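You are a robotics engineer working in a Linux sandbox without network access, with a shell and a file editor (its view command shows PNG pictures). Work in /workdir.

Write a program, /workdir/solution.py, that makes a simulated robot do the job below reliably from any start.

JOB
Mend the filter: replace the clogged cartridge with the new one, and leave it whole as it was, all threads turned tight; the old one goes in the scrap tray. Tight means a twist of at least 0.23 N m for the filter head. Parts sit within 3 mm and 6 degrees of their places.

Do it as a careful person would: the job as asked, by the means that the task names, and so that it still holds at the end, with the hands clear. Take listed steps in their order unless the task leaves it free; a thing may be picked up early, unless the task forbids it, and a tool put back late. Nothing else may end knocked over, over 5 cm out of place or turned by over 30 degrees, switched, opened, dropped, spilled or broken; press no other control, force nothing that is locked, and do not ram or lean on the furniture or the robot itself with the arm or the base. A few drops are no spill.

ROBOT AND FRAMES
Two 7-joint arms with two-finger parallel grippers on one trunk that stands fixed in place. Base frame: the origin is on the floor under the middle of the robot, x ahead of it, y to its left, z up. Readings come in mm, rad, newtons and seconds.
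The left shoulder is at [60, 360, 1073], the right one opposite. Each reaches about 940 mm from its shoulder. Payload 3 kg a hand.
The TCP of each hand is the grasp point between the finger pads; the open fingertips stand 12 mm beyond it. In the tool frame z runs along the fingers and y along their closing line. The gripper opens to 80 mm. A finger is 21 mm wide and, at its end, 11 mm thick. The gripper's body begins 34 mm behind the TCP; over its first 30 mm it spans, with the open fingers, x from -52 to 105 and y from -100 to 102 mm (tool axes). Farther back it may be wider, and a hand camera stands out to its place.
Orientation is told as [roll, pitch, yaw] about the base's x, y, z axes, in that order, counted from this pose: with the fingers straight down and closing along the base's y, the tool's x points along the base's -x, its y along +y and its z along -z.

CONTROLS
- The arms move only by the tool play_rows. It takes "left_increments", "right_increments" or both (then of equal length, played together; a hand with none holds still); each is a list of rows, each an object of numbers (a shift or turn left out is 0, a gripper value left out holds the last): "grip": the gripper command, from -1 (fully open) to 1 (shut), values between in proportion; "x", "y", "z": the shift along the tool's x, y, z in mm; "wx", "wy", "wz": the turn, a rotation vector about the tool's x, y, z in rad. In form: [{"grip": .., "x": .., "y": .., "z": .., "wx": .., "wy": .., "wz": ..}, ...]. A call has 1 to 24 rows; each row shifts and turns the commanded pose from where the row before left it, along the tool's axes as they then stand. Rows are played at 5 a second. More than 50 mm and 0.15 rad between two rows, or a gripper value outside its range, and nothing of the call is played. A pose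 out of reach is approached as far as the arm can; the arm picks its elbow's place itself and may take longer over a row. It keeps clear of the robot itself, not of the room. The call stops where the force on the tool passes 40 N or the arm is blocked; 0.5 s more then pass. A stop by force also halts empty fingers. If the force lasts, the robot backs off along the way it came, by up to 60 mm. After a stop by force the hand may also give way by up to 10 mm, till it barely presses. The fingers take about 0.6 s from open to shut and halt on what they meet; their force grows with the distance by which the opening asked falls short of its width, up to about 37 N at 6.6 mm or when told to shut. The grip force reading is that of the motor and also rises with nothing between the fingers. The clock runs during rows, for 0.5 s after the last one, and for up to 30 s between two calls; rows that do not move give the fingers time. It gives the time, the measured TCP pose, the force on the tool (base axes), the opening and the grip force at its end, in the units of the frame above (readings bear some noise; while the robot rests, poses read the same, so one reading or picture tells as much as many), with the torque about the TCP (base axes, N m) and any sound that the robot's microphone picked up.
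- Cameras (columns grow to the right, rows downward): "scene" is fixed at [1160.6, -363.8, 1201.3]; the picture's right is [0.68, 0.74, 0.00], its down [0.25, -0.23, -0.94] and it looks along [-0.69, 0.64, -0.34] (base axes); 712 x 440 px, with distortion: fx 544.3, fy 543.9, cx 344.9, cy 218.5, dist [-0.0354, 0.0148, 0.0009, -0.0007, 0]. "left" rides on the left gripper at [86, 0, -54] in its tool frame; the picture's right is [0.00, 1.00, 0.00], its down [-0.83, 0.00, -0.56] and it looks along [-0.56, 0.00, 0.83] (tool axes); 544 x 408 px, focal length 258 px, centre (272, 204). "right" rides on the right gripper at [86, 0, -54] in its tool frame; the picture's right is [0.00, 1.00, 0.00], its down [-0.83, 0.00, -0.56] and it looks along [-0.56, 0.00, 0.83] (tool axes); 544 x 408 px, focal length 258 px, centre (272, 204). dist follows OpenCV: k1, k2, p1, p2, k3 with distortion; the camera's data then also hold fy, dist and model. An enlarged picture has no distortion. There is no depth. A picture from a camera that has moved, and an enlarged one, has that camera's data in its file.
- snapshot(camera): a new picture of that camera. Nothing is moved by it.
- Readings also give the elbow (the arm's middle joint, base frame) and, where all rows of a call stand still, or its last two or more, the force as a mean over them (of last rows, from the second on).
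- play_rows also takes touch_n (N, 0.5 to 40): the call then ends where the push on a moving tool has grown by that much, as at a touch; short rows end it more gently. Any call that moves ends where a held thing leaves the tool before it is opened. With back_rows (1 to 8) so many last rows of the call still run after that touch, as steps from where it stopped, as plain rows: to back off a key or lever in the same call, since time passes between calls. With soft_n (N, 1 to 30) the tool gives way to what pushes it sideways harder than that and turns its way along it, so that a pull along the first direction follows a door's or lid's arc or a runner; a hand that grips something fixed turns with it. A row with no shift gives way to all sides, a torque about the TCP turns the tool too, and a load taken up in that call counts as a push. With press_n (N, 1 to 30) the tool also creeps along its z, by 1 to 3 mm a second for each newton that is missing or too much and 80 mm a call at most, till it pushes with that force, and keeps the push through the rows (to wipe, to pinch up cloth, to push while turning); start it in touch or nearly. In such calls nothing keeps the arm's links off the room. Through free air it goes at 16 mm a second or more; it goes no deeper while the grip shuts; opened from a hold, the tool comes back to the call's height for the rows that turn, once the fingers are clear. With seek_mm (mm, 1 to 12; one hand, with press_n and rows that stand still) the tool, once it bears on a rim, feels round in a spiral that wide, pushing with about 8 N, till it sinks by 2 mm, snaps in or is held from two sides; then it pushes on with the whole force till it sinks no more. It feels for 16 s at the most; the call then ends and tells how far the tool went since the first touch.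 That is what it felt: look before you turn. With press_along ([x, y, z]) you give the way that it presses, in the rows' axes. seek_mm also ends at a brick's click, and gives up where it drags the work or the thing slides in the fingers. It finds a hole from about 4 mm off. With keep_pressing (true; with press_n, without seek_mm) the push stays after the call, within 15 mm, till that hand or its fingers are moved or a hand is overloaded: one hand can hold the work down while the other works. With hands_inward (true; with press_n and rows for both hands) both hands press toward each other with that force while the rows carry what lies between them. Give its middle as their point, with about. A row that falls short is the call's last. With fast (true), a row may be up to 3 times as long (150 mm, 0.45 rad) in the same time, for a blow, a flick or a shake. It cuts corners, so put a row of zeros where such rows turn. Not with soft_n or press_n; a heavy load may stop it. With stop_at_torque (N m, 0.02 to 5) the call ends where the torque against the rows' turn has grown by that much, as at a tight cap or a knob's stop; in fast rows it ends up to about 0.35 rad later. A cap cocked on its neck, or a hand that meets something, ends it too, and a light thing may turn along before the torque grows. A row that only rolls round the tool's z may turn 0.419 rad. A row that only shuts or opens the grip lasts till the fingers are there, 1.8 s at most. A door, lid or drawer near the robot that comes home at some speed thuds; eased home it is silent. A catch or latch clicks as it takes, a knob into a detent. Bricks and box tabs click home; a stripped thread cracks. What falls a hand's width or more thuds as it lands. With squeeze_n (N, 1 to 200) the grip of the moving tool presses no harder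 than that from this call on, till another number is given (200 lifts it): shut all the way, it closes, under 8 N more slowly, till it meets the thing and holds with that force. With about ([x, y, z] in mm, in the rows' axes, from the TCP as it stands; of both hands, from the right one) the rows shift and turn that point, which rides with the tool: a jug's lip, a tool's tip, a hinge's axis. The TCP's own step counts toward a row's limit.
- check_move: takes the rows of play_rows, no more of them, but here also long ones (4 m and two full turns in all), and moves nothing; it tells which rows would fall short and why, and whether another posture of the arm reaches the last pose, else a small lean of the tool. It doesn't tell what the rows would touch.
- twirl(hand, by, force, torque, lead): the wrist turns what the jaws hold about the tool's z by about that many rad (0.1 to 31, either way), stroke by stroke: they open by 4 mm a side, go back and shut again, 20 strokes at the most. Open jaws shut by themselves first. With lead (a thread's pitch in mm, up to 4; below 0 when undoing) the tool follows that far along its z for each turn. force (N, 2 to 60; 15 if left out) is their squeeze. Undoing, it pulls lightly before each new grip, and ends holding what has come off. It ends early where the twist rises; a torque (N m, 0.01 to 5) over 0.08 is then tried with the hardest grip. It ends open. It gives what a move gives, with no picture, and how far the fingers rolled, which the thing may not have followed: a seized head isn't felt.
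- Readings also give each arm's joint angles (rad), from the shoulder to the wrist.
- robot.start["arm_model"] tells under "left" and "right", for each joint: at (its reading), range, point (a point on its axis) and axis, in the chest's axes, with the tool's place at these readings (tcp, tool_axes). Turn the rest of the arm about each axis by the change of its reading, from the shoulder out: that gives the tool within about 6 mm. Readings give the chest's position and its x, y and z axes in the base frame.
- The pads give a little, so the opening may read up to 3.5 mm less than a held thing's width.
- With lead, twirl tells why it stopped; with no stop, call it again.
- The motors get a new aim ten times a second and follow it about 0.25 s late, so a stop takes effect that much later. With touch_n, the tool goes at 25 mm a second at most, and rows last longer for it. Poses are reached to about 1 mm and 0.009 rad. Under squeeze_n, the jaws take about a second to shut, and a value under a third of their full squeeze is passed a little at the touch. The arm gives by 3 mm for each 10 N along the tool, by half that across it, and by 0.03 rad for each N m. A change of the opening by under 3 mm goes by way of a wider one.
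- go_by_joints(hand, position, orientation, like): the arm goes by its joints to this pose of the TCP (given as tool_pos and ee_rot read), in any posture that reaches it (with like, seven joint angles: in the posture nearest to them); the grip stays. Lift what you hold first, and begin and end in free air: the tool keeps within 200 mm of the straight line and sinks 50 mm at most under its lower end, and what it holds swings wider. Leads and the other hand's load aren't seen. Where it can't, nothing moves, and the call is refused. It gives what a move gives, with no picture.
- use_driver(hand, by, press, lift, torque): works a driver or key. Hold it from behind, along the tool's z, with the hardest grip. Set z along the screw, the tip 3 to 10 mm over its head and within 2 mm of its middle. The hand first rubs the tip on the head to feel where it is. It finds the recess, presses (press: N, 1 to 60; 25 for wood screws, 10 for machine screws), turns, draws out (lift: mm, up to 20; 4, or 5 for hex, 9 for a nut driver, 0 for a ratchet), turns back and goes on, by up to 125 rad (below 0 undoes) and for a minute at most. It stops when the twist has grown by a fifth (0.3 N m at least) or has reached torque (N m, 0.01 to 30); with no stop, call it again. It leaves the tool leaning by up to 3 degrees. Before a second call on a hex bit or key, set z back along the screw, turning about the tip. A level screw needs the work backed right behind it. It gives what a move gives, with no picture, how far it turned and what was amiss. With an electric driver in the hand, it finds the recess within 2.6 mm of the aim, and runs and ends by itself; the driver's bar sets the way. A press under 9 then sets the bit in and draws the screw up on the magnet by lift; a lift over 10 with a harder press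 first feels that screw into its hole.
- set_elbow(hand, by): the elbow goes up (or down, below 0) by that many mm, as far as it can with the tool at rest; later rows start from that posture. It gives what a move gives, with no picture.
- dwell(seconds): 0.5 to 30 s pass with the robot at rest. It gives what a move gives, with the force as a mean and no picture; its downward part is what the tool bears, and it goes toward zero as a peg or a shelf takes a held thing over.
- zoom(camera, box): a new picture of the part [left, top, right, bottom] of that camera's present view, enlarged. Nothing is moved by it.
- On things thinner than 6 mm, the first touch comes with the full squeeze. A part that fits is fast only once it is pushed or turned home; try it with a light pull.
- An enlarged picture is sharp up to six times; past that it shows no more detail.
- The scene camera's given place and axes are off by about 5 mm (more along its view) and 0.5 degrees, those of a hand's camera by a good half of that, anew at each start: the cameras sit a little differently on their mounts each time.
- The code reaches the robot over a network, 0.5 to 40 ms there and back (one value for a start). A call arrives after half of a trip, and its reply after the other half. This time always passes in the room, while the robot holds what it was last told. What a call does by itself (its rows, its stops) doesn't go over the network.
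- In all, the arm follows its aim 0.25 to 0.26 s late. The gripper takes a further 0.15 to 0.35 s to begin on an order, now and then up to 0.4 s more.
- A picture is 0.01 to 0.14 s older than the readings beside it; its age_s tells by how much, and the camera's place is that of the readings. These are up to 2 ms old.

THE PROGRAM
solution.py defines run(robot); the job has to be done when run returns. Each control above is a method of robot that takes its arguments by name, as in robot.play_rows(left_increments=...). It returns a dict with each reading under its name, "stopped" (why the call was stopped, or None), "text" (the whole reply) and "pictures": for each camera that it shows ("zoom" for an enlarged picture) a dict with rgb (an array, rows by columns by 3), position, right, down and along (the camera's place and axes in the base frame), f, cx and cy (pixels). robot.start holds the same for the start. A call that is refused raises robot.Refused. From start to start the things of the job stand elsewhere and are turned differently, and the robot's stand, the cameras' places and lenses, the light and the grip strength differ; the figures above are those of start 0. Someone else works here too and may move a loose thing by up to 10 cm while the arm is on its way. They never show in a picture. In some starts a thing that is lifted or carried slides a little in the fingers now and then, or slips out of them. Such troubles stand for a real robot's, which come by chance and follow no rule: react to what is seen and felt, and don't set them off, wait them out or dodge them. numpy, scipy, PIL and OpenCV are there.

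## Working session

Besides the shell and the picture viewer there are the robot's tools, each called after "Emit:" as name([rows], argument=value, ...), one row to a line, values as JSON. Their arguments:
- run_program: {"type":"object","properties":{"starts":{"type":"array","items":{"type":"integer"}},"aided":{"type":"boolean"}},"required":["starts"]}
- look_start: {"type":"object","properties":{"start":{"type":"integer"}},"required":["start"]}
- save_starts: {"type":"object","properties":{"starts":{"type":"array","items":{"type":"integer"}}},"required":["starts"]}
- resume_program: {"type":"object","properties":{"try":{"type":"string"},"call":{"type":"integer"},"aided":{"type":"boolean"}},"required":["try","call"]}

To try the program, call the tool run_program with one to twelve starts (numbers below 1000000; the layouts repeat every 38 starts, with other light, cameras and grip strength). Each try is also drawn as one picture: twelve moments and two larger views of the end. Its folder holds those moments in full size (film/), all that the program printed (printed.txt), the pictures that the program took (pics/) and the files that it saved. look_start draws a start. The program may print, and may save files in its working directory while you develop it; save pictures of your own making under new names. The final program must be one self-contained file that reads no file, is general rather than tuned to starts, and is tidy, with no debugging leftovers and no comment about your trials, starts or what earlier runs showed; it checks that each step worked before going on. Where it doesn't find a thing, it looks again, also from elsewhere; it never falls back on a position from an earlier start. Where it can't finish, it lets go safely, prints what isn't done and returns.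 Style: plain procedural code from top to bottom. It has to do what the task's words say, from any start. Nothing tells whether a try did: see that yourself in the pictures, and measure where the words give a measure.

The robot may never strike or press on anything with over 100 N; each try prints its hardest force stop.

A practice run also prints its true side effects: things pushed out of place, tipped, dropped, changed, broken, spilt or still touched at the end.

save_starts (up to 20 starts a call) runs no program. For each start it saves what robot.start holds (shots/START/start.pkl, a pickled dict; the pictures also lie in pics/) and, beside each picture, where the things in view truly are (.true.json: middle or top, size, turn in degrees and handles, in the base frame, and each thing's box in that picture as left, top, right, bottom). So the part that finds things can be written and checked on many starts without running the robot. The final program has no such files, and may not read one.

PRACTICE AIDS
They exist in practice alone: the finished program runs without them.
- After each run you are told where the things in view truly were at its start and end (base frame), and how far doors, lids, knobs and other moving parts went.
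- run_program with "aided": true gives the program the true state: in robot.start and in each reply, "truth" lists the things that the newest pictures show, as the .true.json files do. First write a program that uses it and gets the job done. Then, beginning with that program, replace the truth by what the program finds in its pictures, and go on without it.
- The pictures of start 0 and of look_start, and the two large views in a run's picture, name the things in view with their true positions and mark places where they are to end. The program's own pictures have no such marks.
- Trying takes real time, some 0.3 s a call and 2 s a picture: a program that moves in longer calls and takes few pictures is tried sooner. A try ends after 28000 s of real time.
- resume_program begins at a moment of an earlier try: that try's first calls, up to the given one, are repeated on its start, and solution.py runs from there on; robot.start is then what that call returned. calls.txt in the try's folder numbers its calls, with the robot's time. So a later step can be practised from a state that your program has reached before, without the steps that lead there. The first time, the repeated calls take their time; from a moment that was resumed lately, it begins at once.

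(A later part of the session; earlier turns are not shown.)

```bash
cd /workdir && python3 - <<'E'
import cv2,numpy as np
ims=[]
for s in (1,34):
    im=cv2.imread(f'runs/021_start{s}/film.png'); print(im.shape); h=im.shape[0]
    ims.append(im[int(h*0.55):])
cv2.imwrite('v/a.png',np.vstack(ims))
E
```

```text
(1000, 1280, 3)
(1000, 1280, 3)
```

View /workdir/v/a.png

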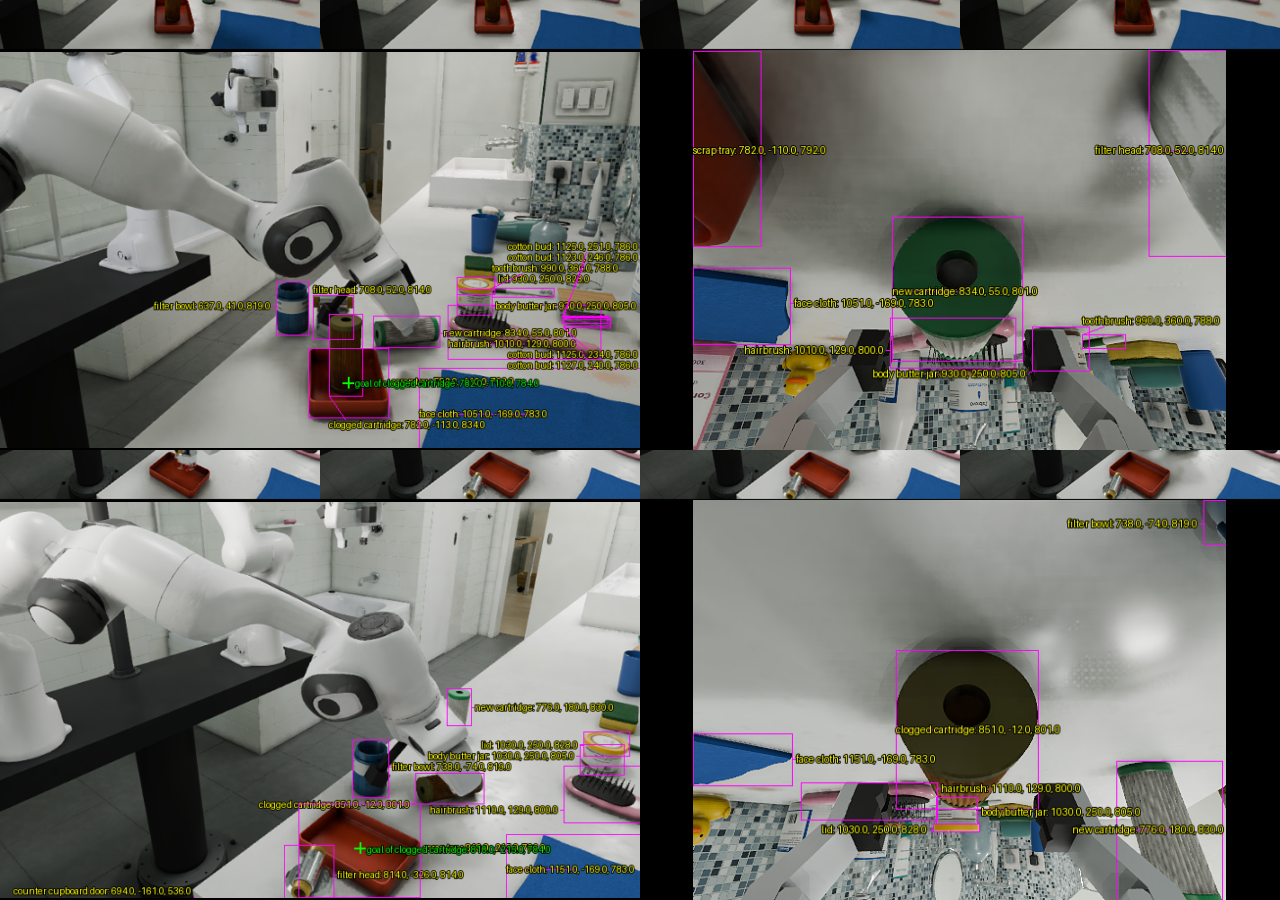

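```bash
cd /workdir; ls; wc -l src/*.py; cat mk.sh; cat src/dev.py
```

```text
drop.py
drop_a.py
ds.py
e1.py
e2.py
e3.py
e4.py
e5.py
e6.py
e7.py
e8.py
ed.py
final.py
kin.py
lib.py
lp.py
mk.sh
mont.py
ov.py
pics
runs
sheet.py
shots
show.sh
solution.py
src
src_bak1
start0
t_cal.py
t_coarse.py
t_dim.py
t_fall.py
t_first.py
t_held.py
t_lean.py
t_plan.py
t_post.py
t_route.py
t_why.py
tr.py
v
vl.py
x.py
  213 src/a_main.py
   79 src/a_motion.py
  110 src/dev.py
    2 src/edges.py
  217 src/find.py
   88 src/head.py
  137 src/motion.py
   64 src/parts.py
  288 src/plan.py
  128 src/vis.py
  450 src/work.py
 1776 total
#!/bin/bash
cd /workdir
cat src/head.py src/parts.py src/vis.py src/motion.py src/find.py src/plan.py src/work.py > final.py
if [ "$1" = final ]; then cp final.py solution.py; else cat final.py src/dev.py $1 > solution.py; fi
python3 -c "import solution" && wc -l final.py


# ======== development wrapper (not part of the final program)
import sys, time, pickle, traceback, functools
NAMES = {'filter bowl': 'bowl', 'filter head': 'head', 'clogged cartridge': 'old', 'new cartridge': 'new', 'scrap tray': 'tray'}
DEV = dict(T={}, log=[], depth=0, st=None)
np.set_printoptions(precision=1, suppress=True, linewidth=200)
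def dprint(*a):
    st = DEV['st']
    print(f"{st['now']['clock']:6.1f}" if st else '', ' ' * DEV['depth'], *a, file=DEV['f'], flush=True)
def absorb(r):
    DEV['seen'] = set()
    for t in r.get('truth') or []:
        if t['name'] in NAMES:
            k = NAMES[t['name']]; DEV['T'][k] = t; DEV['seen'].add(k)
def err(name, p, R):
    k = 'head' if name == 'filter' else name
    if k not in DEV['T']: return f"{p}"
    t = DEV['T'][k]; c = np.array(t['centre'], float)
    e = p - (22 * R[:, 2] if k == 'head' else 0) - c
    y = f" dyaw {np.degrees(wrap(azimuth(R[:, 0]) - np.radians(t['yaw']), np.pi)):.1f}" if k in ('head', 'tray') else ''
    flag = ' <<<<' if np.linalg.norm(e) > 4 and k in DEV['seen'] else ''
    return f"{p} err {e}{y} tilt {np.degrees(tilt(R)):.0f}/{t['tilt']}{'' if k in DEV['seen'] else ' (stale)'}{flag}"
def picture(st, camera):
    r = st['robot'].snapshot(camera=camera); absorb(r); pic = r['pictures'][camera]
    DEV['log'].append(dict(camera=camera, pic=pic, truth=r.get('truth'), things=dict(st['things']), held=dict(st['held']), mount=dict(st['mount']),
                           counter=st['counter'], edge=st['edge'], bare=st['bare'], caller=[f.name for f in traceback.extract_stack() if f.name not in ('inner',)][-4:-1], clock=st['now']['clock']))
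    v = prepare(pic, camera); v['n'] = len(DEV['log']) - 1
    return v
def traced(fname, after=None, before=None):
    f = globals()[fname]
    @functools.wraps(f)
    def inner(st, *a, **k):
        DEV['st'] = st; t0 = time.process_time()
        if before: dprint(fname, before(st, *a, **k)); DEV['depth'] += 1
        try: r = f(st, *a, **k)
        except Exception as e:
            if not getattr(e, 'told', 0): dprint('!!', fname, repr(e)); e.told = 1
            raise
        finally:
            if before: DEV['depth'] -= 1
        if after:
            s = after(st, r, *a, **k); dt = time.process_time() - t0
            if s is not None: dprint(fname, s, f'[{dt:.0f}s]' if dt > 2.5 and not before else '')
        return r
    globals()[fname] = inner
def tool(st, h=None):
    h = h or st['out']; p, R = pose(st, h)
    return f"{h[0]} {p} yaw {heading(R):.2f} lean {np.pi - tilt(R):.2f} w {st['now'][h + '_opening']}"
_fit = fit
def fit(*a, **k):
    r = _fit(*a, **k); DEV.setdefault('shares', []).append(round(float(r[2]), 2)); return r
_sighting = sighting
def sighting(*a, **k):
    DEV['shares'] = []; return _sighting(*a, **k)
traced('locate', lambda st, r, views, name, span=130: f"#{[v.get('n') for v in views]} {name} " + (err(name, *st['things'][name]) if r else 'NOT FOUND') + f" {DEV['shares']}")
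_nm = notice_moves
def notice_moves(st, views, names):
    b = dict(st['things']); _nm(st, views, names)
    for n in names:
        if b[n] is not st['things'][n]: dprint('NOTICED', n, b[n][0], '->', err(n, *st['things'][n]))
traced('first_sight', lambda st, r: f"counter {st['counter']} " + ' | '.join(n + ' ' + err(n, *t) for n, t in st['things'].items()))
traced('calibrate', lambda st, r, hand: f"{hand} counter {st['counter']:.1f} mount {st['mount'][hand][:3]} {np.degrees(st['mount'][hand][3:])} {err('filter', *st['things']['filter'])} {DEV['shares'][-2:]}")
traced('front_edge', lambda st, r, *a: r)
traced('survey', lambda st, r: f"bare {len(st['bare'])} scene {st['mount']['scene'][:3]}", lambda st: '')
traced('shift', None, lambda st, name, where, base=(): f"{name} {where.__name__}")
traced('choose_way', lambda st, r, name, *a: None if r else f"{name} NONE")
traced('reachable', lambda st, r, hand, poses: None if r else f"NO {hand} {[(p, round(heading(R), 2), round(np.pi - tilt(R), 2)) for p, R in poses]}")
traced('seize', lambda st, r, name, p, *a: None if st['holder'] and abs(pose(st, st['out'])[0][2] - p[2]) < 2 else f"{name} {tool(st)} dz {pose(st, st['out'])[0][2] - p[2]:.1f}")
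traced('route', lambda st, r, p, R: f"to {p} n {len(r)} z {[int(q[2] - p[2]) for q, _ in r[::3]]}")
_fs = follow_slide
def follow_slide(st, name, before, after):
    r = _fs(st, name, before, after)
    dprint(f"slide #{len(DEV['log']) - 1}", name, err(name, *st['things'][name]), before[2], after[2], after[0] - before[0], np.degrees(Rotation.from_matrix(after[1] @ before[1].T).as_rotvec()), 'SLID' * r)
    return r
_release = release
def release(st, by):
    if by > 40: dprint('release', tool(st), [f"{n} {st['things'][n][0]}" for n in st['held']])
    _release(st, by)
traced('clamp', lambda st, r, name: tool(st, st['holder']) + f" elbows {np.linalg.norm(np.subtract(st['now']['left_elbow'], st['now']['right_elbow'])):.0f}", lambda st, name: name)
traced('undo_thread', lambda st, r: f"{tool(st)} turned {np.degrees(head_turned(st)):.0f}", lambda st: '')
traced('tighten_thread', lambda st, r: f"{r} elbows {np.linalg.norm(np.subtract(st['now']['left_elbow'], st['now']['right_elbow'])):.0f} torque {torque(st):.2f} z {st['things']['head'][0][2]:.1f} turned {np.degrees(head_turned(st)):.1f}", lambda st: f"turned {np.degrees(head_turned(st)):.1f} z {st['things']['head'][0][2]:.1f}")
traced('twist', lambda st, r, angle, step, pitch=0, **k: None if pitch or (abs(torque(st)) < 0.1 and not r) or abs(angle) < 0.05 else f"{angle:.2f} {r} T {torque(st):.2f} turned {np.degrees(head_turned(st)):.1f} z {st['things']['head'][0][2]:.1f}")
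traced('nip_up', lambda st, r: f"{r} T {torque(st):.2f} turned {np.degrees(head_turned(st)):.1f}")
traced('look_over', None, lambda st: '')
traced('let_go', None, lambda st: '')
_play = play
def play(st, hand, rows, **o):
    try: r = _play(st, hand, rows, **o)
    finally:
        n = st['now']; tot = {k: round(sum(x.get(k, 0) for x in rows), 2) for k in ('x', 'y', 'z', 'wz', 'grip')}
        print(n['clock'], hand, len(rows), {k: v for k, v in tot.items() if v}, o or '', *[f"| {h[0]} {n[h+'_tool_pos']} {n[h+'_ee_rot'][2]} F{n.get(h+'_mean force', n[h+'_force'])} M{n[h+'_moment']} w{n[h+'_opening']} e{np.array(n[h+'_elbow']).round()} q7 {n[h+'_joint angles'][6]}" for h in SIDE if h == hand or st['holder']], (n['stopped'] or '')[:90], file=DEV['v'], flush=True)
    snd = [l for l in st['now']['text'].split('\n') if 'sound' in l or 'heard' in l]
    if snd: dprint('SOUND', snd)
    if r and 'as was asked' not in st['now']['stopped']: dprint('STOP', st['now']['stopped'][:120])
    if 'seek_mm' in o: dprint('seek', tool(st), f"turned {np.degrees(head_turned(st)):.1f}")
    return r
_run = run
_adv = advance
def advance(st):
    if st['now']['clock'] > 1300: raise SystemError('too long')
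    return _adv(st)
def run(robot):
    DEV['f'] = open('out.txt', 'w'); DEV['v'] = open('verbose.txt', 'w'); absorb(robot.start)
    try: _run(robot)
    except Exception:
        traceback.print_exc(file=DEV['f']); print('CRASH', traceback.format_exc()[-300:])
    finally:
        dprint('END cpu', round(time.process_time()), 'pics', len(DEV['log']), ' | '.join(f"{k} {t['centre']} y{t['yaw']} t{t['tilt']}" for k, t in DEV['T'].items()))
        pickle.dump(DEV['log'], open('log.pkl', 'wb'))
```

```bash
cd /workdir; cat src/head.py src/parts.py src/vis.py src/motion.py
```

```text
"""Replace the clogged cartridge of a shower filter.

The filter is carried to the counter's edge, where one hand can hold the bowl from the front while
the other turns the head from above. Lengths are in mm and angles in rad, in the base frame.
"""
from itertools import product

import cv2
import numpy as np
from scipy.ndimage import binary_erosion, map_coordinates, maximum_filter1d
from scipy.optimize import least_squares
from scipy.spatial.distance import cdist
from scipy.spatial.transform import Rotation


class Trouble(Exception):
    """A step did not go as it should."""


class Lost(Trouble):
    """A part is nowhere to be seen."""


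# ---------------------------------------------------------------- geometry

UP = np.array([0.0, 0.0, 1.0])
FINGERS_DOWN = np.diag([-1.0, 1.0, -1.0])


def wrap(angle, period=2 * np.pi):
    return (angle + period / 2) % period - period / 2


def turn(vector):
    return Rotation.from_rotvec(vector).as_matrix()


def at(place, z):
    return np.array([place[0], place[1], z], float)


def level(angle):
    return np.array([np.cos(angle), np.sin(angle), 0.0])


def azimuth(vector):
    return np.arctan2(vector[1], vector[0])


def apart(a, b):
    return np.linalg.norm((a - b)[..., :2], axis=-1)


def tilt(R):
    return np.arccos(np.clip(R[2, 2], -1, 1))


def upright(yaw):
    return turn(yaw * UP)


def lying(yaw, roll=0.0, tipped=np.pi / 2):
    """Axes tipped over toward yaw, with x level but for the roll."""
    return upright(yaw) @ turn([0, tipped, 0]) @ upright(np.pi / 2 + roll)


def righted(R, left):
    """Tipped axes raised by the shortest way until this much tilt is left."""
    return turn((left - tilt(R)) * level(azimuth(R[:, 2]) + np.pi / 2)) @ R


def attitude(yaw, lean=0.0):
    """The tool pointing down, leaning toward yaw, with its camera on the side away from yaw."""
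    return upright(yaw) @ turn([0, -lean, 0]) @ FINGERS_DOWN


def heading(R):
    return np.arctan2(-R[0, 1], R[1, 1])


def rings(steps, count=40):
    """Points round the z axis for each (z, radius)."""
    return np.array([radius * level(a) + z * UP for z, radius in steps for a in np.arange(count) * 2 * np.pi / count])


def block(x, y, z, step):
    axes = [np.linspace(low, high, int(np.ceil((high - low) / step)) + 1) for low, high in (x, y, z)]
    return np.stack(np.meshgrid(*axes), -1).reshape(-1, 3)


# ---------------------------------------------------------------- the parts

# A part's pose is its middle and its axes: z up when it stands, x along the pipe or the tray.
# The middle of the head, and of the whole filter, is that of the cross pipe.
TITLES = {"filter": "filter", "head": "filter head", "bowl": "bowl", "old": "clogged cartridge",
          "new": "new cartridge", "tray": "scrap tray"}
STANDS = {"filter": 121, "head": 56, "bowl": 39, "old": 50, "new": 50, "tray": 12.5}
BOWL_FLOOR = 5
TRAY_FLOOR = 4
THREAD_PITCH = 3
THREAD_DEPTH = 8
TIGHT = 0.4

# The room that a part takes, as balls (x, y, z, radius).
CARTRIDGE = [(0, 0, z, 21) for z in (-29, 0, 29)]
HEAD = [(0, 0, -27, 29), (-22, 0, 0, 12), (0, 0, 0, 12), (22, 0, 0, 12)]
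TRAY = ([(x, y, 8.5, 4) for x in np.linspace(-67, 67, 12) for y in np.linspace(-47, 47, 9) if abs(x) > 66 or abs(y) > 46]
        + [(x, 0, -48, 40) for x in (-25, 25)])
BALLS = {"filter": HEAD + [(0, 0, -60, 28), (0, 0, -93, 28)], "head": HEAD,
         "bowl": [(0, 0, -11, 28), (0, 0, 11, 28)], "old": CARTRIDGE, "new": CARTRIDGE, "tray": TRAY}

# How the parts look: a hue, a convex shape with a stretch (axis, from, to) that lacks the hue,
# and the middles of the patches of that hue with their radius.
BRASS, OLIVE, GREEN = (36, 51), (47, 66), (125, 165)
LOOKS = {
    "pipe": dict(hue=BRASS, shape=rings([(-34, 10.5), (34, 10.5)])[:, ::-1], bare=(0, -25, 25),
                 patches=[(-29, 0, 0), (29, 0, 0)], radius=9),
    "pipe end": dict(hue=BRASS, shape=rings([(26, 10.5), (34, 10.5)])[:, ::-1], bare=(0, 0, 0),
                     patches=[(32, 0, 0)], radius=11),
    "bowl": dict(hue=(190, 210), shape=rings([(-39, 25), (-35, 27.5), (25, 27.7), (39, 25.7)]), bare=(2, -8, 22),
                 patches=[(0, 0, -25), (0, 0, 30)], radius=27),
    "new": dict(hue=GREEN, shape=rings([(-50, 21), (50, 21)]), bare=(2, -44, 44),
                patches=[(0, 0, -47), (0, 0, 47)], radius=18),
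    "old": dict(hue=(21, 66), shape=rings([(-50, 20.8), (50, 20.8)]), bare=(2, 0, 0),
                patches=[(0, 0, -30), (0, 0, 0), (0, 0, 30)], radius=24),
    "new cap": dict(hue=GREEN, shape=rings([(43, 21), (50, 21)]), bare=(2, 0, 0), patches=[(0, 0, 47)], radius=20),
    "old cap": dict(hue=OLIVE, shape=rings([(44, 20.8), (50, 20.8)]), bare=(2, 0, 0), patches=[(0, 0, 47)], radius=20),
    "tray": dict(hue=(-5, 20), bare=(2, 0, 0), patches=[(-22, 0, 0), (22, 0, 0)], radius=42,
                 shape=np.vstack([rings([(-12, 6), (12.5, 8)]) + [x, y, 0] for x in (-62, 62) for y in (-42, 42)])),
}

# The ways a part may rest: its look, its height over what it stands on, its attitudes, how far the
# height and the tilt may differ from these, and the share of the outline that makes it certain.
HALF_TURN = np.arange(12) * np.pi / 12
ANY_YAW = [upright(yaw) for yaw in HALF_TURN]
ON_ITS_SIDE = [lying(yaw) for yaw in HALF_TURN]
EITHER_WAY = [lying(yaw + flip) for yaw in HALF_TURN for flip in (0, np.pi)]
TOPPLED = [("pipe", 29, [lying(yaw, roll) for yaw in HALF_TURN for roll in (0, -0.55, 0.55)], 2, 0.15, 0.55),
           ("pipe end", 34, [lying(0, np.pi / 2)], 1, 0.02, 0.7)]
RESTS = {
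    "filter": [("pipe", 121, ANY_YAW, 0.1, 0.005, 0.58), *TOPPLED],
    "head": [("pipe", 56, ANY_YAW, 0.1, 0.005, 0.58), ("pipe", 129, ANY_YAW, 2, 0.02, 0.58), *TOPPLED,
             ("pipe", 12, [lying(yaw, 0, 2.32) for yaw in HALF_TURN], 1, 0.02, 0.55)],
    "bowl": [("bowl", 39, [upright(0)], 0.1, 0.002, 0.42), ("bowl", 28, EITHER_WAY, 2, 0.1, 0.55)],
    "old": [("old cap", 50, [upright(0)], 0.1, 0.002, 0.68), ("old", 22, ON_ITS_SIDE, 4, 0.15, 0.65)],
    "new": [("new cap", 50, [upright(0)], 0.1, 0.002, 0.68), ("new", 22, ON_ITS_SIDE, 4, 0.15, 0.55)],
    "tray": [("tray", 12.5, ANY_YAW, 0.1, 0.002, 0.55)],
}

# How a fallen part is taken: the places along its axis, the opening to come with and its width there.
FALLEN = {"filter": ((-62, -35, -85), 80, 56), "head": ((-33, -42), 80, 58), "bowl": ((20, 0, -20), 80, 55),
          "old": ((0, 20, 39), 56, 41.5), "new": ((0, 20, 39), 56, 41.5)}


# ---------------------------------------------------------------- seeing

def prepare(picture, name):
    """A picture with its colours balanced against the pale counter."""
    rgb = cv2.GaussianBlur(picture["rgb"].astype(np.float32), (0, 0), 0.6)
    focal, centre = picture["f"], np.array([picture["cx"], picture["cy"]])
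    if "dist" in picture:
        lens = np.array([[focal, 0, centre[0]], [0, focal, centre[1]], [0, 0, 1]])
        rgb = cv2.undistort(rgb, lens, np.array(picture["dist"], float))
    darkest = rgb.min(2)
    pale = (darkest >= np.percentile(darkest, 60)) & (rgb.max(2) < 252)
    white = np.median(rgb[pale], 0) if pale.any() else np.float32(255)
    return dict(name=name, hsv=cv2.cvtColor(rgb / white, cv2.COLOR_RGB2HSV), focal=focal, centre=centre - 0.5,
                place=np.array(picture["position"], float),
                axes=np.column_stack([picture[k] for k in ("right", "down", "along")]))


def project(view, points, mount):
    """Pixels of the points, and pixels to the mm there. mount corrects the camera's place and axes."""
    local = ((points - view["place"]) @ view["axes"] - mount[:3]) @ turn(mount[3:])
    scale = view["focal"] / np.maximum(local[..., 2], 1)
    return view["centre"] + local[..., :2] * scale[..., None], scale


def in_frame(view, pixels):
    return ((pixels > 1) & (pixels < np.array(view["hsv"].shape[1::-1]) - 2)).all(-1)


def colour_mask(view, look):
    hue, saturation, value = cv2.split(view["hsv"])
    low, high = LOOKS[look]["hue"]
    mask = ((hue - low) % 360 < high - low) & (saturation > 0.33) & (value > 0.08)
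    return mask.astype(np.float32)


def patchiness(view, sums, points, radius, mount):
    """How much more of the colour lies at each point than around it."""
    pixels, scale = project(view, points, mount)
    limit = np.array(sums.shape[::-1]) - 1

    def box(half):
        half = np.maximum(half * scale, 1)[:, None]
        (x0, y0), (x1, y1) = (np.clip(np.rint(pixels + 0.5 + s * half), 0, limit).astype(int).T for s in (-1, 1))
        return sums[y1, x1] - sums[y0, x1] - sums[y1, x0] + sums[y0, x0], (x1 - x0) * (y1 - y0) + 1.0

    (core, core_area), (near, near_area), (far, far_area) = (box(k * radius) for k in (0.7, 1.1, 1.7))
    return np.maximum(core / core_area - (far - near) / (far_area - near_area + 1), 0) * in_frame(view, pixels)


def guesses(st, views, look, heights, attitudes, middle, span):
    """The likeliest few poses within span of middle, each with its score."""
    radius = LOOKS[look]["radius"]
    grid = block(*[(m - span, m + span) for m in middle[:2]], (0, 0), radius / 2.5)
    sums = [cv2.integral(colour_mask(view, look)) for view in views]
    found = []
    for z in heights:
        for R in attitudes:
            score = sum(np.sqrt(patchiness(view, s, grid + z * UP + R @ patch, radius, st["mount"][view["name"]]))
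                        for view, s in zip(views, sums) for patch in LOOKS[look]["patches"])
            for _ in range(3):
                best = score.argmax()
                found.append((score[best] / len(LOOKS[look]["patches"]), grid[best] + z * UP, R))
                score[apart(grid, grid[best]) < 3 * radius] = 0
    return sorted((guess for guess in found if guess[0] > 0.2), key=lambda guess: -guess[0])[:6]


def trace(view, mask, look, p, R, mount, reach):
    """Points of the shape's outline, each with the nearest edge of the colour across the outline."""
    shape = LOOKS[look]["shape"]
    pixels, _ = project(view, p + shape @ R.T, mount)
    first = cv2.convexHull(pixels.astype(np.float32), returnPoints=False)[:, 0]
    second = np.roll(first, -1)
    sides = pixels[second] - pixels[first]
    ends = np.cumsum(np.r_[0, np.linalg.norm(sides, axis=1)])
    index, share = np.divmod(np.interp((np.arange(160) + 0.5) * ends[-1] / 160, ends, np.arange(len(ends))), 1)
    index = index.astype(int)
    points = shape[first[index]] * (1 - share[:, None]) + shape[second[index]] * share[:, None]
    outward = sides[index][:, ::-1] * [1, -1] / np.diff(ends)[index, None]
    axis, low, high = LOOKS[look]["bare"]
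    coloured = (points[:, axis] <= low) | (points[:, axis] >= high)
    points, outward = points[coloured], outward[coloured]
    pixels, scale = project(view, p + points @ R.T, mount)
    offsets = np.linspace(-1, 1, 33) * np.maximum(reach * scale, 2.0)[:, None]
    probes = pixels[:, None] + offsets[..., None] * outward[:, None]
    inside = map_coordinates(mask, [probes[..., 1], probes[..., 0]], order=1, mode="nearest") - 0.5
    falls = (inside[:, :-1] > 0) & (inside[:, 1:] <= 0)
    rows, nearest = np.arange(len(points)), np.where(falls, abs(offsets[:, :-1]), np.inf).argmin(1)
    seen = falls[rows, nearest] & in_frame(view, pixels)
    before, after = inside[rows, nearest], inside[rows, nearest + 1]
    part = (before / np.maximum(before - after, 1e-6))[:, None]
    edges = probes[rows, nearest] * (1 - part) + probes[rows, nearest + 1] * part
    return points[seen], outward[seen], edges[seen], seen.mean() if len(seen) else 0.0


def fit(st, views, look, p, R, slack, calibrate=False):
    """Lay the shape's outline on the pictures. slack says how far the pose may be off (mm and rad).

    Returns the pose and the share of the outline that was found. With calibrate, the views are all
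    from one camera, whose mount is corrected along with the pose.
    """
    masks = [cv2.GaussianBlur(colour_mask(view, look), (0, 0), 0.8) for view in views]
    slack = np.r_[slack, [2.5, 2.5, 5, 0.006, 0.006, 0.006] if calibrate else []]
    x = np.zeros(len(slack))

    def unpack(x):
        change = x * slack
        mounts = [change[6:] if calibrate else st["mount"][view["name"]] for view in views]
        return p + change[:3], turn(change[3:6]) @ R, mounts

    def misfit(x, traces, reach):
        q, Q, mounts = unpack(x)
        terms = [x]
        for view, mount, (points, outward, edges, _) in zip(views, mounts, traces):
            pixels, scale = project(view, q + points @ Q.T, mount)
            error = ((pixels - edges) * outward).sum(1) / np.maximum(scale, 1)
            terms.append(np.arctan(error * 3 / reach) * reach / 3)
        return np.concatenate(terms)

    for reach in np.geomspace(6 + LOOKS[look]["radius"] / 2, 1.2, 7):
        q, Q, mounts = unpack(x)
        traces = [trace(view, mask, look, q, Q, mount, reach) for view, mask, mount in zip(views, masks, mounts)]
        x = least_squares(misfit, x, args=(traces, reach), max_nfev=6).x
    q, Q, mounts = unpack(x)
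    if calibrate:
        st["mount"][views[0]["name"]] = mounts[0]
    return q, Q, np.mean([t[3] for t in traces])


# ---------------------------------------------------------------- moving

SIDE = {"left": 1, "right": -1}
OTHER = {"left": "right", "right": "left"}
REACH = 706
WRIST_RANGE = 2.5
TRAVEL_HEIGHT = 195
STILL = [{}] * 2

# Postures, as joint angles of either arm: at rest, holding from the front and turning from above.
ELBOW_UP = [0, -0.7, 0, 2.55, 0, 1.3, 0]
ELBOW_IN = [1.5, 0.2, -0.45, 2.72, -2.03, 1.23, -3.31]
ELBOW_OUT = [-0.15, 0.5, 0.85, 1.9, -0.45, 1.05, -0.5]


def pose(st, hand):
    angles = Rotation.from_euler("xyz", st["now"][hand + "_ee_rot"])
    return np.array(st["now"][hand + "_tool_pos"], float), angles.as_matrix() @ FINGERS_DOWN


def shoulder(st, hand):
    start = st["robot"].start
    return np.add(start["arm_model"][hand]["point"][0], start["chest position"])


def easy_yaw(st, hand, p):
    """The yaw at p that leaves the last joint in the middle of its range."""
    return azimuth(p - shoulder(st, hand)) - 0.78 * SIDE[hand]


def wrist_turn(st, hand, p, R):
    return wrap(heading(R) - easy_yaw(st, hand, p))


def stretch(st, hand, p, R):
    """How far the arm must reach from its shoulder to its wrist."""
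    line = p - 207 * R[:, 2] - shoulder(st, hand)
    along = line @ R[:, 2]
    return np.hypot(along, np.linalg.norm(line - along * R[:, 2]) - 88)


def path(st, hand, start, corners, R, step, angle=0.14):
    """Poses from start by the corners, turning to R the way that the wrist allows."""
    corners = np.array([start[0], *corners])
    lengths = np.cumsum(np.r_[0, np.linalg.norm(np.diff(corners, axis=0), axis=1) + 1e-6])
    swing = (wrap(easy_yaw(st, hand, corners[-1]) - easy_yaw(st, hand, corners[0]))
             + wrist_turn(st, hand, corners[-1], R) - wrist_turn(st, hand, *start))
    rest = Rotation.from_matrix(start[1].T @ upright(-swing) @ R).as_rotvec()
    count = int(max(lengths[-1] / step, (abs(swing) + np.linalg.norm(rest)) / angle)) + 1
    return [(np.array([np.interp(share * lengths[-1], lengths, axis) for axis in corners.T]),
             upright(share * swing) @ start[1] @ turn(share * rest)) for share in np.linspace(0, 1, count + 1)]


def rows_along(poses):
    steps = [(*R.T @ (q - p), *Rotation.from_matrix(R.T @ Q).as_rotvec()) for (p, R), (q, Q) in zip(poses, poses[1:])]
    return [dict(zip(("x", "y", "z", "wx", "wy", "wz"), map(float, step))) for step in steps]


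def in_hand(st):
    """The poses of the parts that are held."""
    p, R = pose(st, st["out"])
    return {name: (p + R @ q, R @ Q) for name, (q, Q) in st["held"].items()}


def play(st, hand, rows, **options):
    """Play the rows. True if the touch or the twist that the options ask for ended them."""
    for first in range(0, len(rows), 24):
        st["now"] = st["robot"].play_rows(**{hand + "_increments": rows[first:first + 24]}, **options)
        if st["held"]:
            st["things"].update(in_hand(st))
            if st["now"][st["out"] + "_opening"] < st["width"] - 8:
                st["held"] = {}
                raise Trouble("a part slipped out of the fingers")
        if st["now"]["stopped"] and not options:
            raise Trouble(st["now"]["stopped"])
        if st["now"]["stopped"]:
            return True
    return False


def move(st, hand, p, R, step=40, **options):
    return play(st, hand, rows_along(path(st, hand, pose(st, hand), [p], R, step)) + STILL, **options)


def settle(st, hand, p, R, step=15):
    """Move until the tool is right at the pose."""
    for _ in range(4):
        move(st, hand, p, R, step)
        if np.linalg.norm(pose(st, hand)[0] - p) < 0.7:
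            return
    if np.linalg.norm(pose(st, hand)[0] - p) > 3:
        raise Trouble("the hand doesn't get where it should be")


def rise(st, hand, by, step=15):
    p, R = pose(st, hand)
    move(st, hand, p + by * UP, R, step)


def jaws(st, hand, opening):
    play(st, hand, [{"grip": float(np.clip(1 - opening / 40, -1, 1))}])


def fly(st, hand, p, R):
    """Take the empty hand to this pose, high over everything."""
    here, axes = pose(st, hand)
    high = st["counter"] + TRAVEL_HEIGHT
    if here[2] < high - 15:
        move(st, hand, at(here, high), axes)
    move(st, hand, at(p, max(high, p[2])), R)
    if p[2] < high - 1 and move(st, hand, p, R, 5, touch_n=8):
        raise Trouble("the hand met something on its way down")


def swing_to(st, hand, p, R, posture):
    """Take the empty hand to this pose by the joints, in the posture nearest to the one given."""
    angles = Rotation.from_matrix(R @ FINGERS_DOWN).as_euler("xyz")
    st["now"] = st["robot"].go_by_joints(hand=hand, position=list(map(float, p)), orientation=angles.tolist(), like=posture)


def park(st):
    """Bring both hands clear of the counter."""
    if st["out"]:
        fly(st, st["out"], np.array([400, 360 * SIDE[st["out"]], st["counter"] + 340]), attitude(0))
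        st["out"] = None
    if st["holder"]:
        swing_to(st, st["holder"], [400, 360 * SIDE[st["holder"]], st["counter"] + 340], attitude(0), ELBOW_UP)
        st["holder"] = None


def use(st, hand):
    """Leave the counter to this hand alone."""
    if st["holder"] or st["out"] != hand:
        park(st)
    st["out"] = hand
```

```bash
cd /workdir; cat src/find.py
```

```text
# ---------------------------------------------------------------- finding things

def picture(st, camera):
    return prepare(st["robot"].snapshot(camera=camera)["pictures"][camera], camera)


def look_from(st, hand, p, height, swing):
    """A picture from above p, or from as near there as the arm reaches."""
    p, R = at(p, st["counter"] + height), attitude(easy_yaw(st, hand, p) + swing * SIDE[hand])
    while stretch(st, hand, p, R) > REACH - 8:
        p -= 5 * level(azimuth(p - shoulder(st, hand)))
    use(st, hand)
    fly(st, hand, p, R)
    return picture(st, hand)


def sample(st, view, image, points):
    """The image's values where the view shows these points; not a number outside it."""
    pixels, _ = project(view, points, st["mount"][view["name"]])
    return map_coordinates(image, pixels.T[::-1], order=1, cval=np.nan)


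def nearest_hand(st, p, hands):
    return min(hands, key=lambda hand: apart(p, shoulder(st, hand)))


def floor_under(st, name, p):
    """The height of what a part at p stands on."""
    things = st["things"]
    if name in ("old", "new") and "bowl" in things and apart(p, things["bowl"][0]) < 15:
        return st["counter"] + BOWL_FLOOR
    in_tray = name != "tray" and (abs((p - things["tray"][0]) @ things["tray"][1])[:2] < [60, 40]).all()
    return st["counter"] + TRAY_FLOOR * in_tray


def body_side(st, views, name, p, R, tipped):
    """The axes of a fallen part with this pipe: its body lies where the counter's plain top isn't seen."""
    body = rings([(z, radius) for z in range(-22, -STANDS[name], -6) for radius in (9, 18, 26)], 16)
    marks = [np.minimum(np.hypot(*np.gradient(view["hsv"][..., 2])) * 25, 1) + colour_mask(view, "bowl") * (name == "filter")
             for view in views]
    options = [R @ turn([angle, 0, 0]) for angle in np.arange(0, 2 * np.pi, 0.03)]
    return max(options, key=lambda Q: -10 * abs(tilt(Q) - tipped) + sum(
        np.nan_to_num(sample(st, view, mark, p + body @ Q.T)).mean() for view, mark in zip(views, marks)))


def sighting(st, views, name, span):
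    """The part's pose where it was last seen, or else within span of there; None if it isn't seen.

    That a part rests in another way than it did is believed only from two views.
    """
    last_p, last_R = st["things"][name]
    found = [(0, None, None, None)]

    def consider(rest, p, R, trust):
        look, height, attitudes, slack, lean, certain = rest
        p, R, share = fit(st, views, look, at(p, floor_under(st, name, p) + height), R, [10, 10, slack, lean, lean, 0.2])
        if trust or st["bare"] is None or apart(st["bare"], p).min() < 70:
            found.append((share + trust - certain, p, R, tilt(attitudes[0])))

    same = min(RESTS[name], key=lambda rest: abs(st["counter"] + rest[1] - last_p[2])
               + 50 * abs(tilt(rest[2][0]) - tilt(last_R)) + 30 * abs(abs(rest[2][0][2, 0]) - abs(last_R[2, 0])))
    consider(same, last_p, upright(azimuth(last_R[:, 0])) if tilt(same[2][0]) < 0.1 else last_R, 0.15)
    if span and found[-1][0] < 0.15:
        for rest in RESTS[name] if len(views) > 1 else [same]:
            for _, p, R in guesses(st, views, rest[0], [st["counter"] + rest[1]], rest[2], last_p, span):
                consider(rest, p, R, 0)
    _, p, R, tipped = max(found, key=lambda entry: entry[0])
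    if p is None:
        return None
    if name in ("filter", "head") and tipped > 1:
        return p, body_side(st, views, name, p, R, tipped)
    spin = azimuth((R.T @ last_R)[:, 0])
    return p, R @ upright(spin if name in ("bowl", "old", "new") else np.pi * round(spin / np.pi))


def locate(st, views, name, span=130):
    """Bring the part's pose up to date from these views. True if it was found."""
    found = sighting(st, views, name, span)
    if found:
        st["things"][name] = found
    return bool(found)


def in_sight(st):
    """The parts that are neither held nor hidden under the head."""
    hidden = ["bowl", *contents(st, "bowl")] if capped(st) else []
    return [name for name in st["things"] if name not in hidden and name not in st["held"]]


def notice_moves(st, views, names):
    """Check that these parts are still where they were, and follow any that has been moved."""
    for name in names:
        if not any(sighting(st, [view], name, 0) for view in views):
            for view in views:
                found = sighting(st, [view], name, 130)
                if found and apart(found[0], st["things"][name][0]) > 15:
                    st["things"][name] = found
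                    break


def find(st, name):
    """Look at the part from above; if it isn't there, look from other sides and all along the counter."""
    last = st["things"][name][0]
    places = [(last, 215, 160), (last, 290, 300)] + [(np.array([st["edge"] + 70, y, 0]), 330, 600) for y in (0, -300, 300)]
    for number, (place, height, span) in enumerate(places):
        hand, views = nearest_hand(st, place, st["calibrated"]), []
        for swing in (0.78, -0.8) if number % 2 == 0 else (-1.6, 2.0):
            views.append(look_from(st, hand, place, height, swing))
            if locate(st, views, name, span * (len(views) - 1)):
                return views
    raise Lost(f"the {TITLES[name]} is nowhere to be seen")


def first_sight(st):
    """Roughly where the counter's top and the three things are."""
    views = [prepare(shot, camera) for camera, shot in st["robot"].start["pictures"].items()]
    for y in (250, 50, -150, None):
        middle, span = np.array([750, 0, 0]), 500
        trays = guesses(st, views, "tray", np.arange(600, 1000, 15), ANY_YAW[::3], middle, span)
        counter = trays[0][1][2] - STANDS["tray"] if trays else 0
        bowls = guesses(st, views, "bowl", counter + np.arange(9, 70, 10), [upright(0)], middle, span)
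        news = guesses(st, views, "new", counter + np.arange(20, 81, 10), [upright(0)], middle, span)
        if trays and bowls and news:
            st["counter"] = np.median([counter, bowls[0][1][2] - STANDS["bowl"], news[0][1][2] - STANDS["new"]])
            for name, found in (("tray", trays), ("filter", bowls), ("new", news)):
                st["things"][name] = at(found[0][1], st["counter"] + STANDS[name]), found[0][2]
            return
        if y is not None:
            hand = "left" if y > 100 else "right"
            move(st, hand, np.array([480, y + 150 * SIDE[hand], 1200]), attitude(0))
            views += [picture(st, hand), picture(st, "scene")]
    raise Trouble("the filter, the new cartridge and the scrap tray can't all be seen")


def feel_counter(st, hand):
    """Touch the top of the filter's pipe with shut fingers, to learn the counter's height."""
    p = st["things"]["filter"][0] + 24 * UP
    yaw = azimuth(p - shoulder(st, hand))
    lean = next((lean for lean in np.arange(0, 0.8, 0.1) if stretch(st, hand, p, attitude(yaw, lean)) < REACH), 0.8)
    fly(st, hand, p + 50 * UP, attitude(yaw, lean))
    jaws(st, hand, 0)
    touched = move(st, hand, p - 20 * UP, attitude(yaw, lean), 2, touch_n=4)
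    top = pose(st, hand)[0][2] - 12 - 5 * lean
    rise(st, hand, 50)
    jaws(st, hand, 80)
    if not touched:
        raise Trouble("the filter isn't felt where it was seen")
    st["counter"] = top - 12 - STANDS["filter"]


def calibrate(st, hand):
    """Look at the filter's pipe from three sides, to learn how this hand's camera sits."""
    for _ in range(5):
        st["mount"][hand] = np.zeros(6)
        middle = st["things"]["filter"][0]
        views = [look_from(st, hand, middle, TRAVEL_HEIGHT, swing) for swing in (2.1, 0, -2.1)]
        found = guesses(st, views, "pipe", middle[2] + np.arange(-30, 31, 6), ANY_YAW, middle, 140)
        if not found:
            break
        p, R, share = fit(st, views, "pipe", *found[0][1:], [10, 10, 10, 0.005, 0.005, 0.2], calibrate=True)
        yaw = azimuth(st["things"]["filter"][1][:, 0])
        st["things"]["filter"] = p, upright(yaw + wrap(azimuth(R[:, 0]) - yaw, np.pi))
        if share < 0.58 or apart(p, middle) > 40:
            continue
        if not st["calibrated"]:
            st["counter"] = p[2] - STANDS["filter"]
            feel_counter(st, hand)
        p, R, share = fit(st, views, "pipe", at(p, st["counter"] + STANDS["filter"]), st["things"]["filter"][1],
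                          [10, 10, 0.2, 0.005, 0.005, 0.2], calibrate=True)
        if share > 0.58:
            st["things"]["filter"] = p, R
            st["calibrated"].append(hand)
            return views
    raise Trouble("the filter's head can't be made out")


def front_edge(st, view, p):
    """Where the pale counter begins, seen from above it near p."""
    xs = np.arange(p[0] - 330, p[0] + 40)
    points = np.array([(x, p[1] + y, st["counter"]) for y in range(-120, 121, 15) for x in xs])
    value = sample(st, view, view["hsv"][..., 2], points).reshape(-1, len(xs))
    sharp, broad = (np.median(np.nan_to_num(np.roll(value, -k, 1) - np.roll(value, k, 1))[:, 12:-12], 0) for k in (2, 12))
    if (sharp + broad).max() < 0.3:
        raise Trouble("the counter's edge can't be made out")
    return xs[12:-12][(sharp + broad).argmax()]


def bare_places(st, views):
    """Places on the counter with nothing round them but parts of the job."""
    xs, ys = st["edge"] + np.arange(10, 450, 10), np.arange(-600, 601, 10)
    cells = np.array([(x, y, st["counter"]) for x in xs for y in ys])
    colours = [[sample(st, view, view["hsv"][..., k], cells) for k in (1, 2)] for view in views]
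    bare = np.any([(saturation < 0.2) & (value > 0.55) for saturation, value in colours], 0)
    bare |= clearance(cells, obstacles(st, [])[1:]) < 25
    return cells[binary_erosion(bare.reshape(len(xs), -1), np.ones((7, 7)), border_value=1).ravel()]


def survey(st):
    """Learn the counter and where everything stands on it."""
    if not st["calibrated"]:
        first_sight(st)
        for hand in SIDE:
            st["out"] = hand
            park(st)
        st["views"] = calibrate(st, nearest_hand(st, st["things"]["filter"][0], SIDE))
    hand, place = st["calibrated"][0], st["things"]["filter"][0] - [25, 0, 0]
    for _ in range(2):
        st["views"].append(look_from(st, hand, place, 280, -0.8))
        st["edge"] = front_edge(st, st["views"][-1], place)
        place = np.array([st["edge"] + 50, np.clip(place[1], -80, 80), 0])
    st["views"] += find(st, "new") + find(st, "tray")
    park(st)
    scene = picture(st, "scene")
    fit(st, [scene], "tray", *st["things"]["tray"], np.full(6, 1e-3), calibrate=True)
    st["bare"] = bare_places(st, st["views"] + [scene])
```

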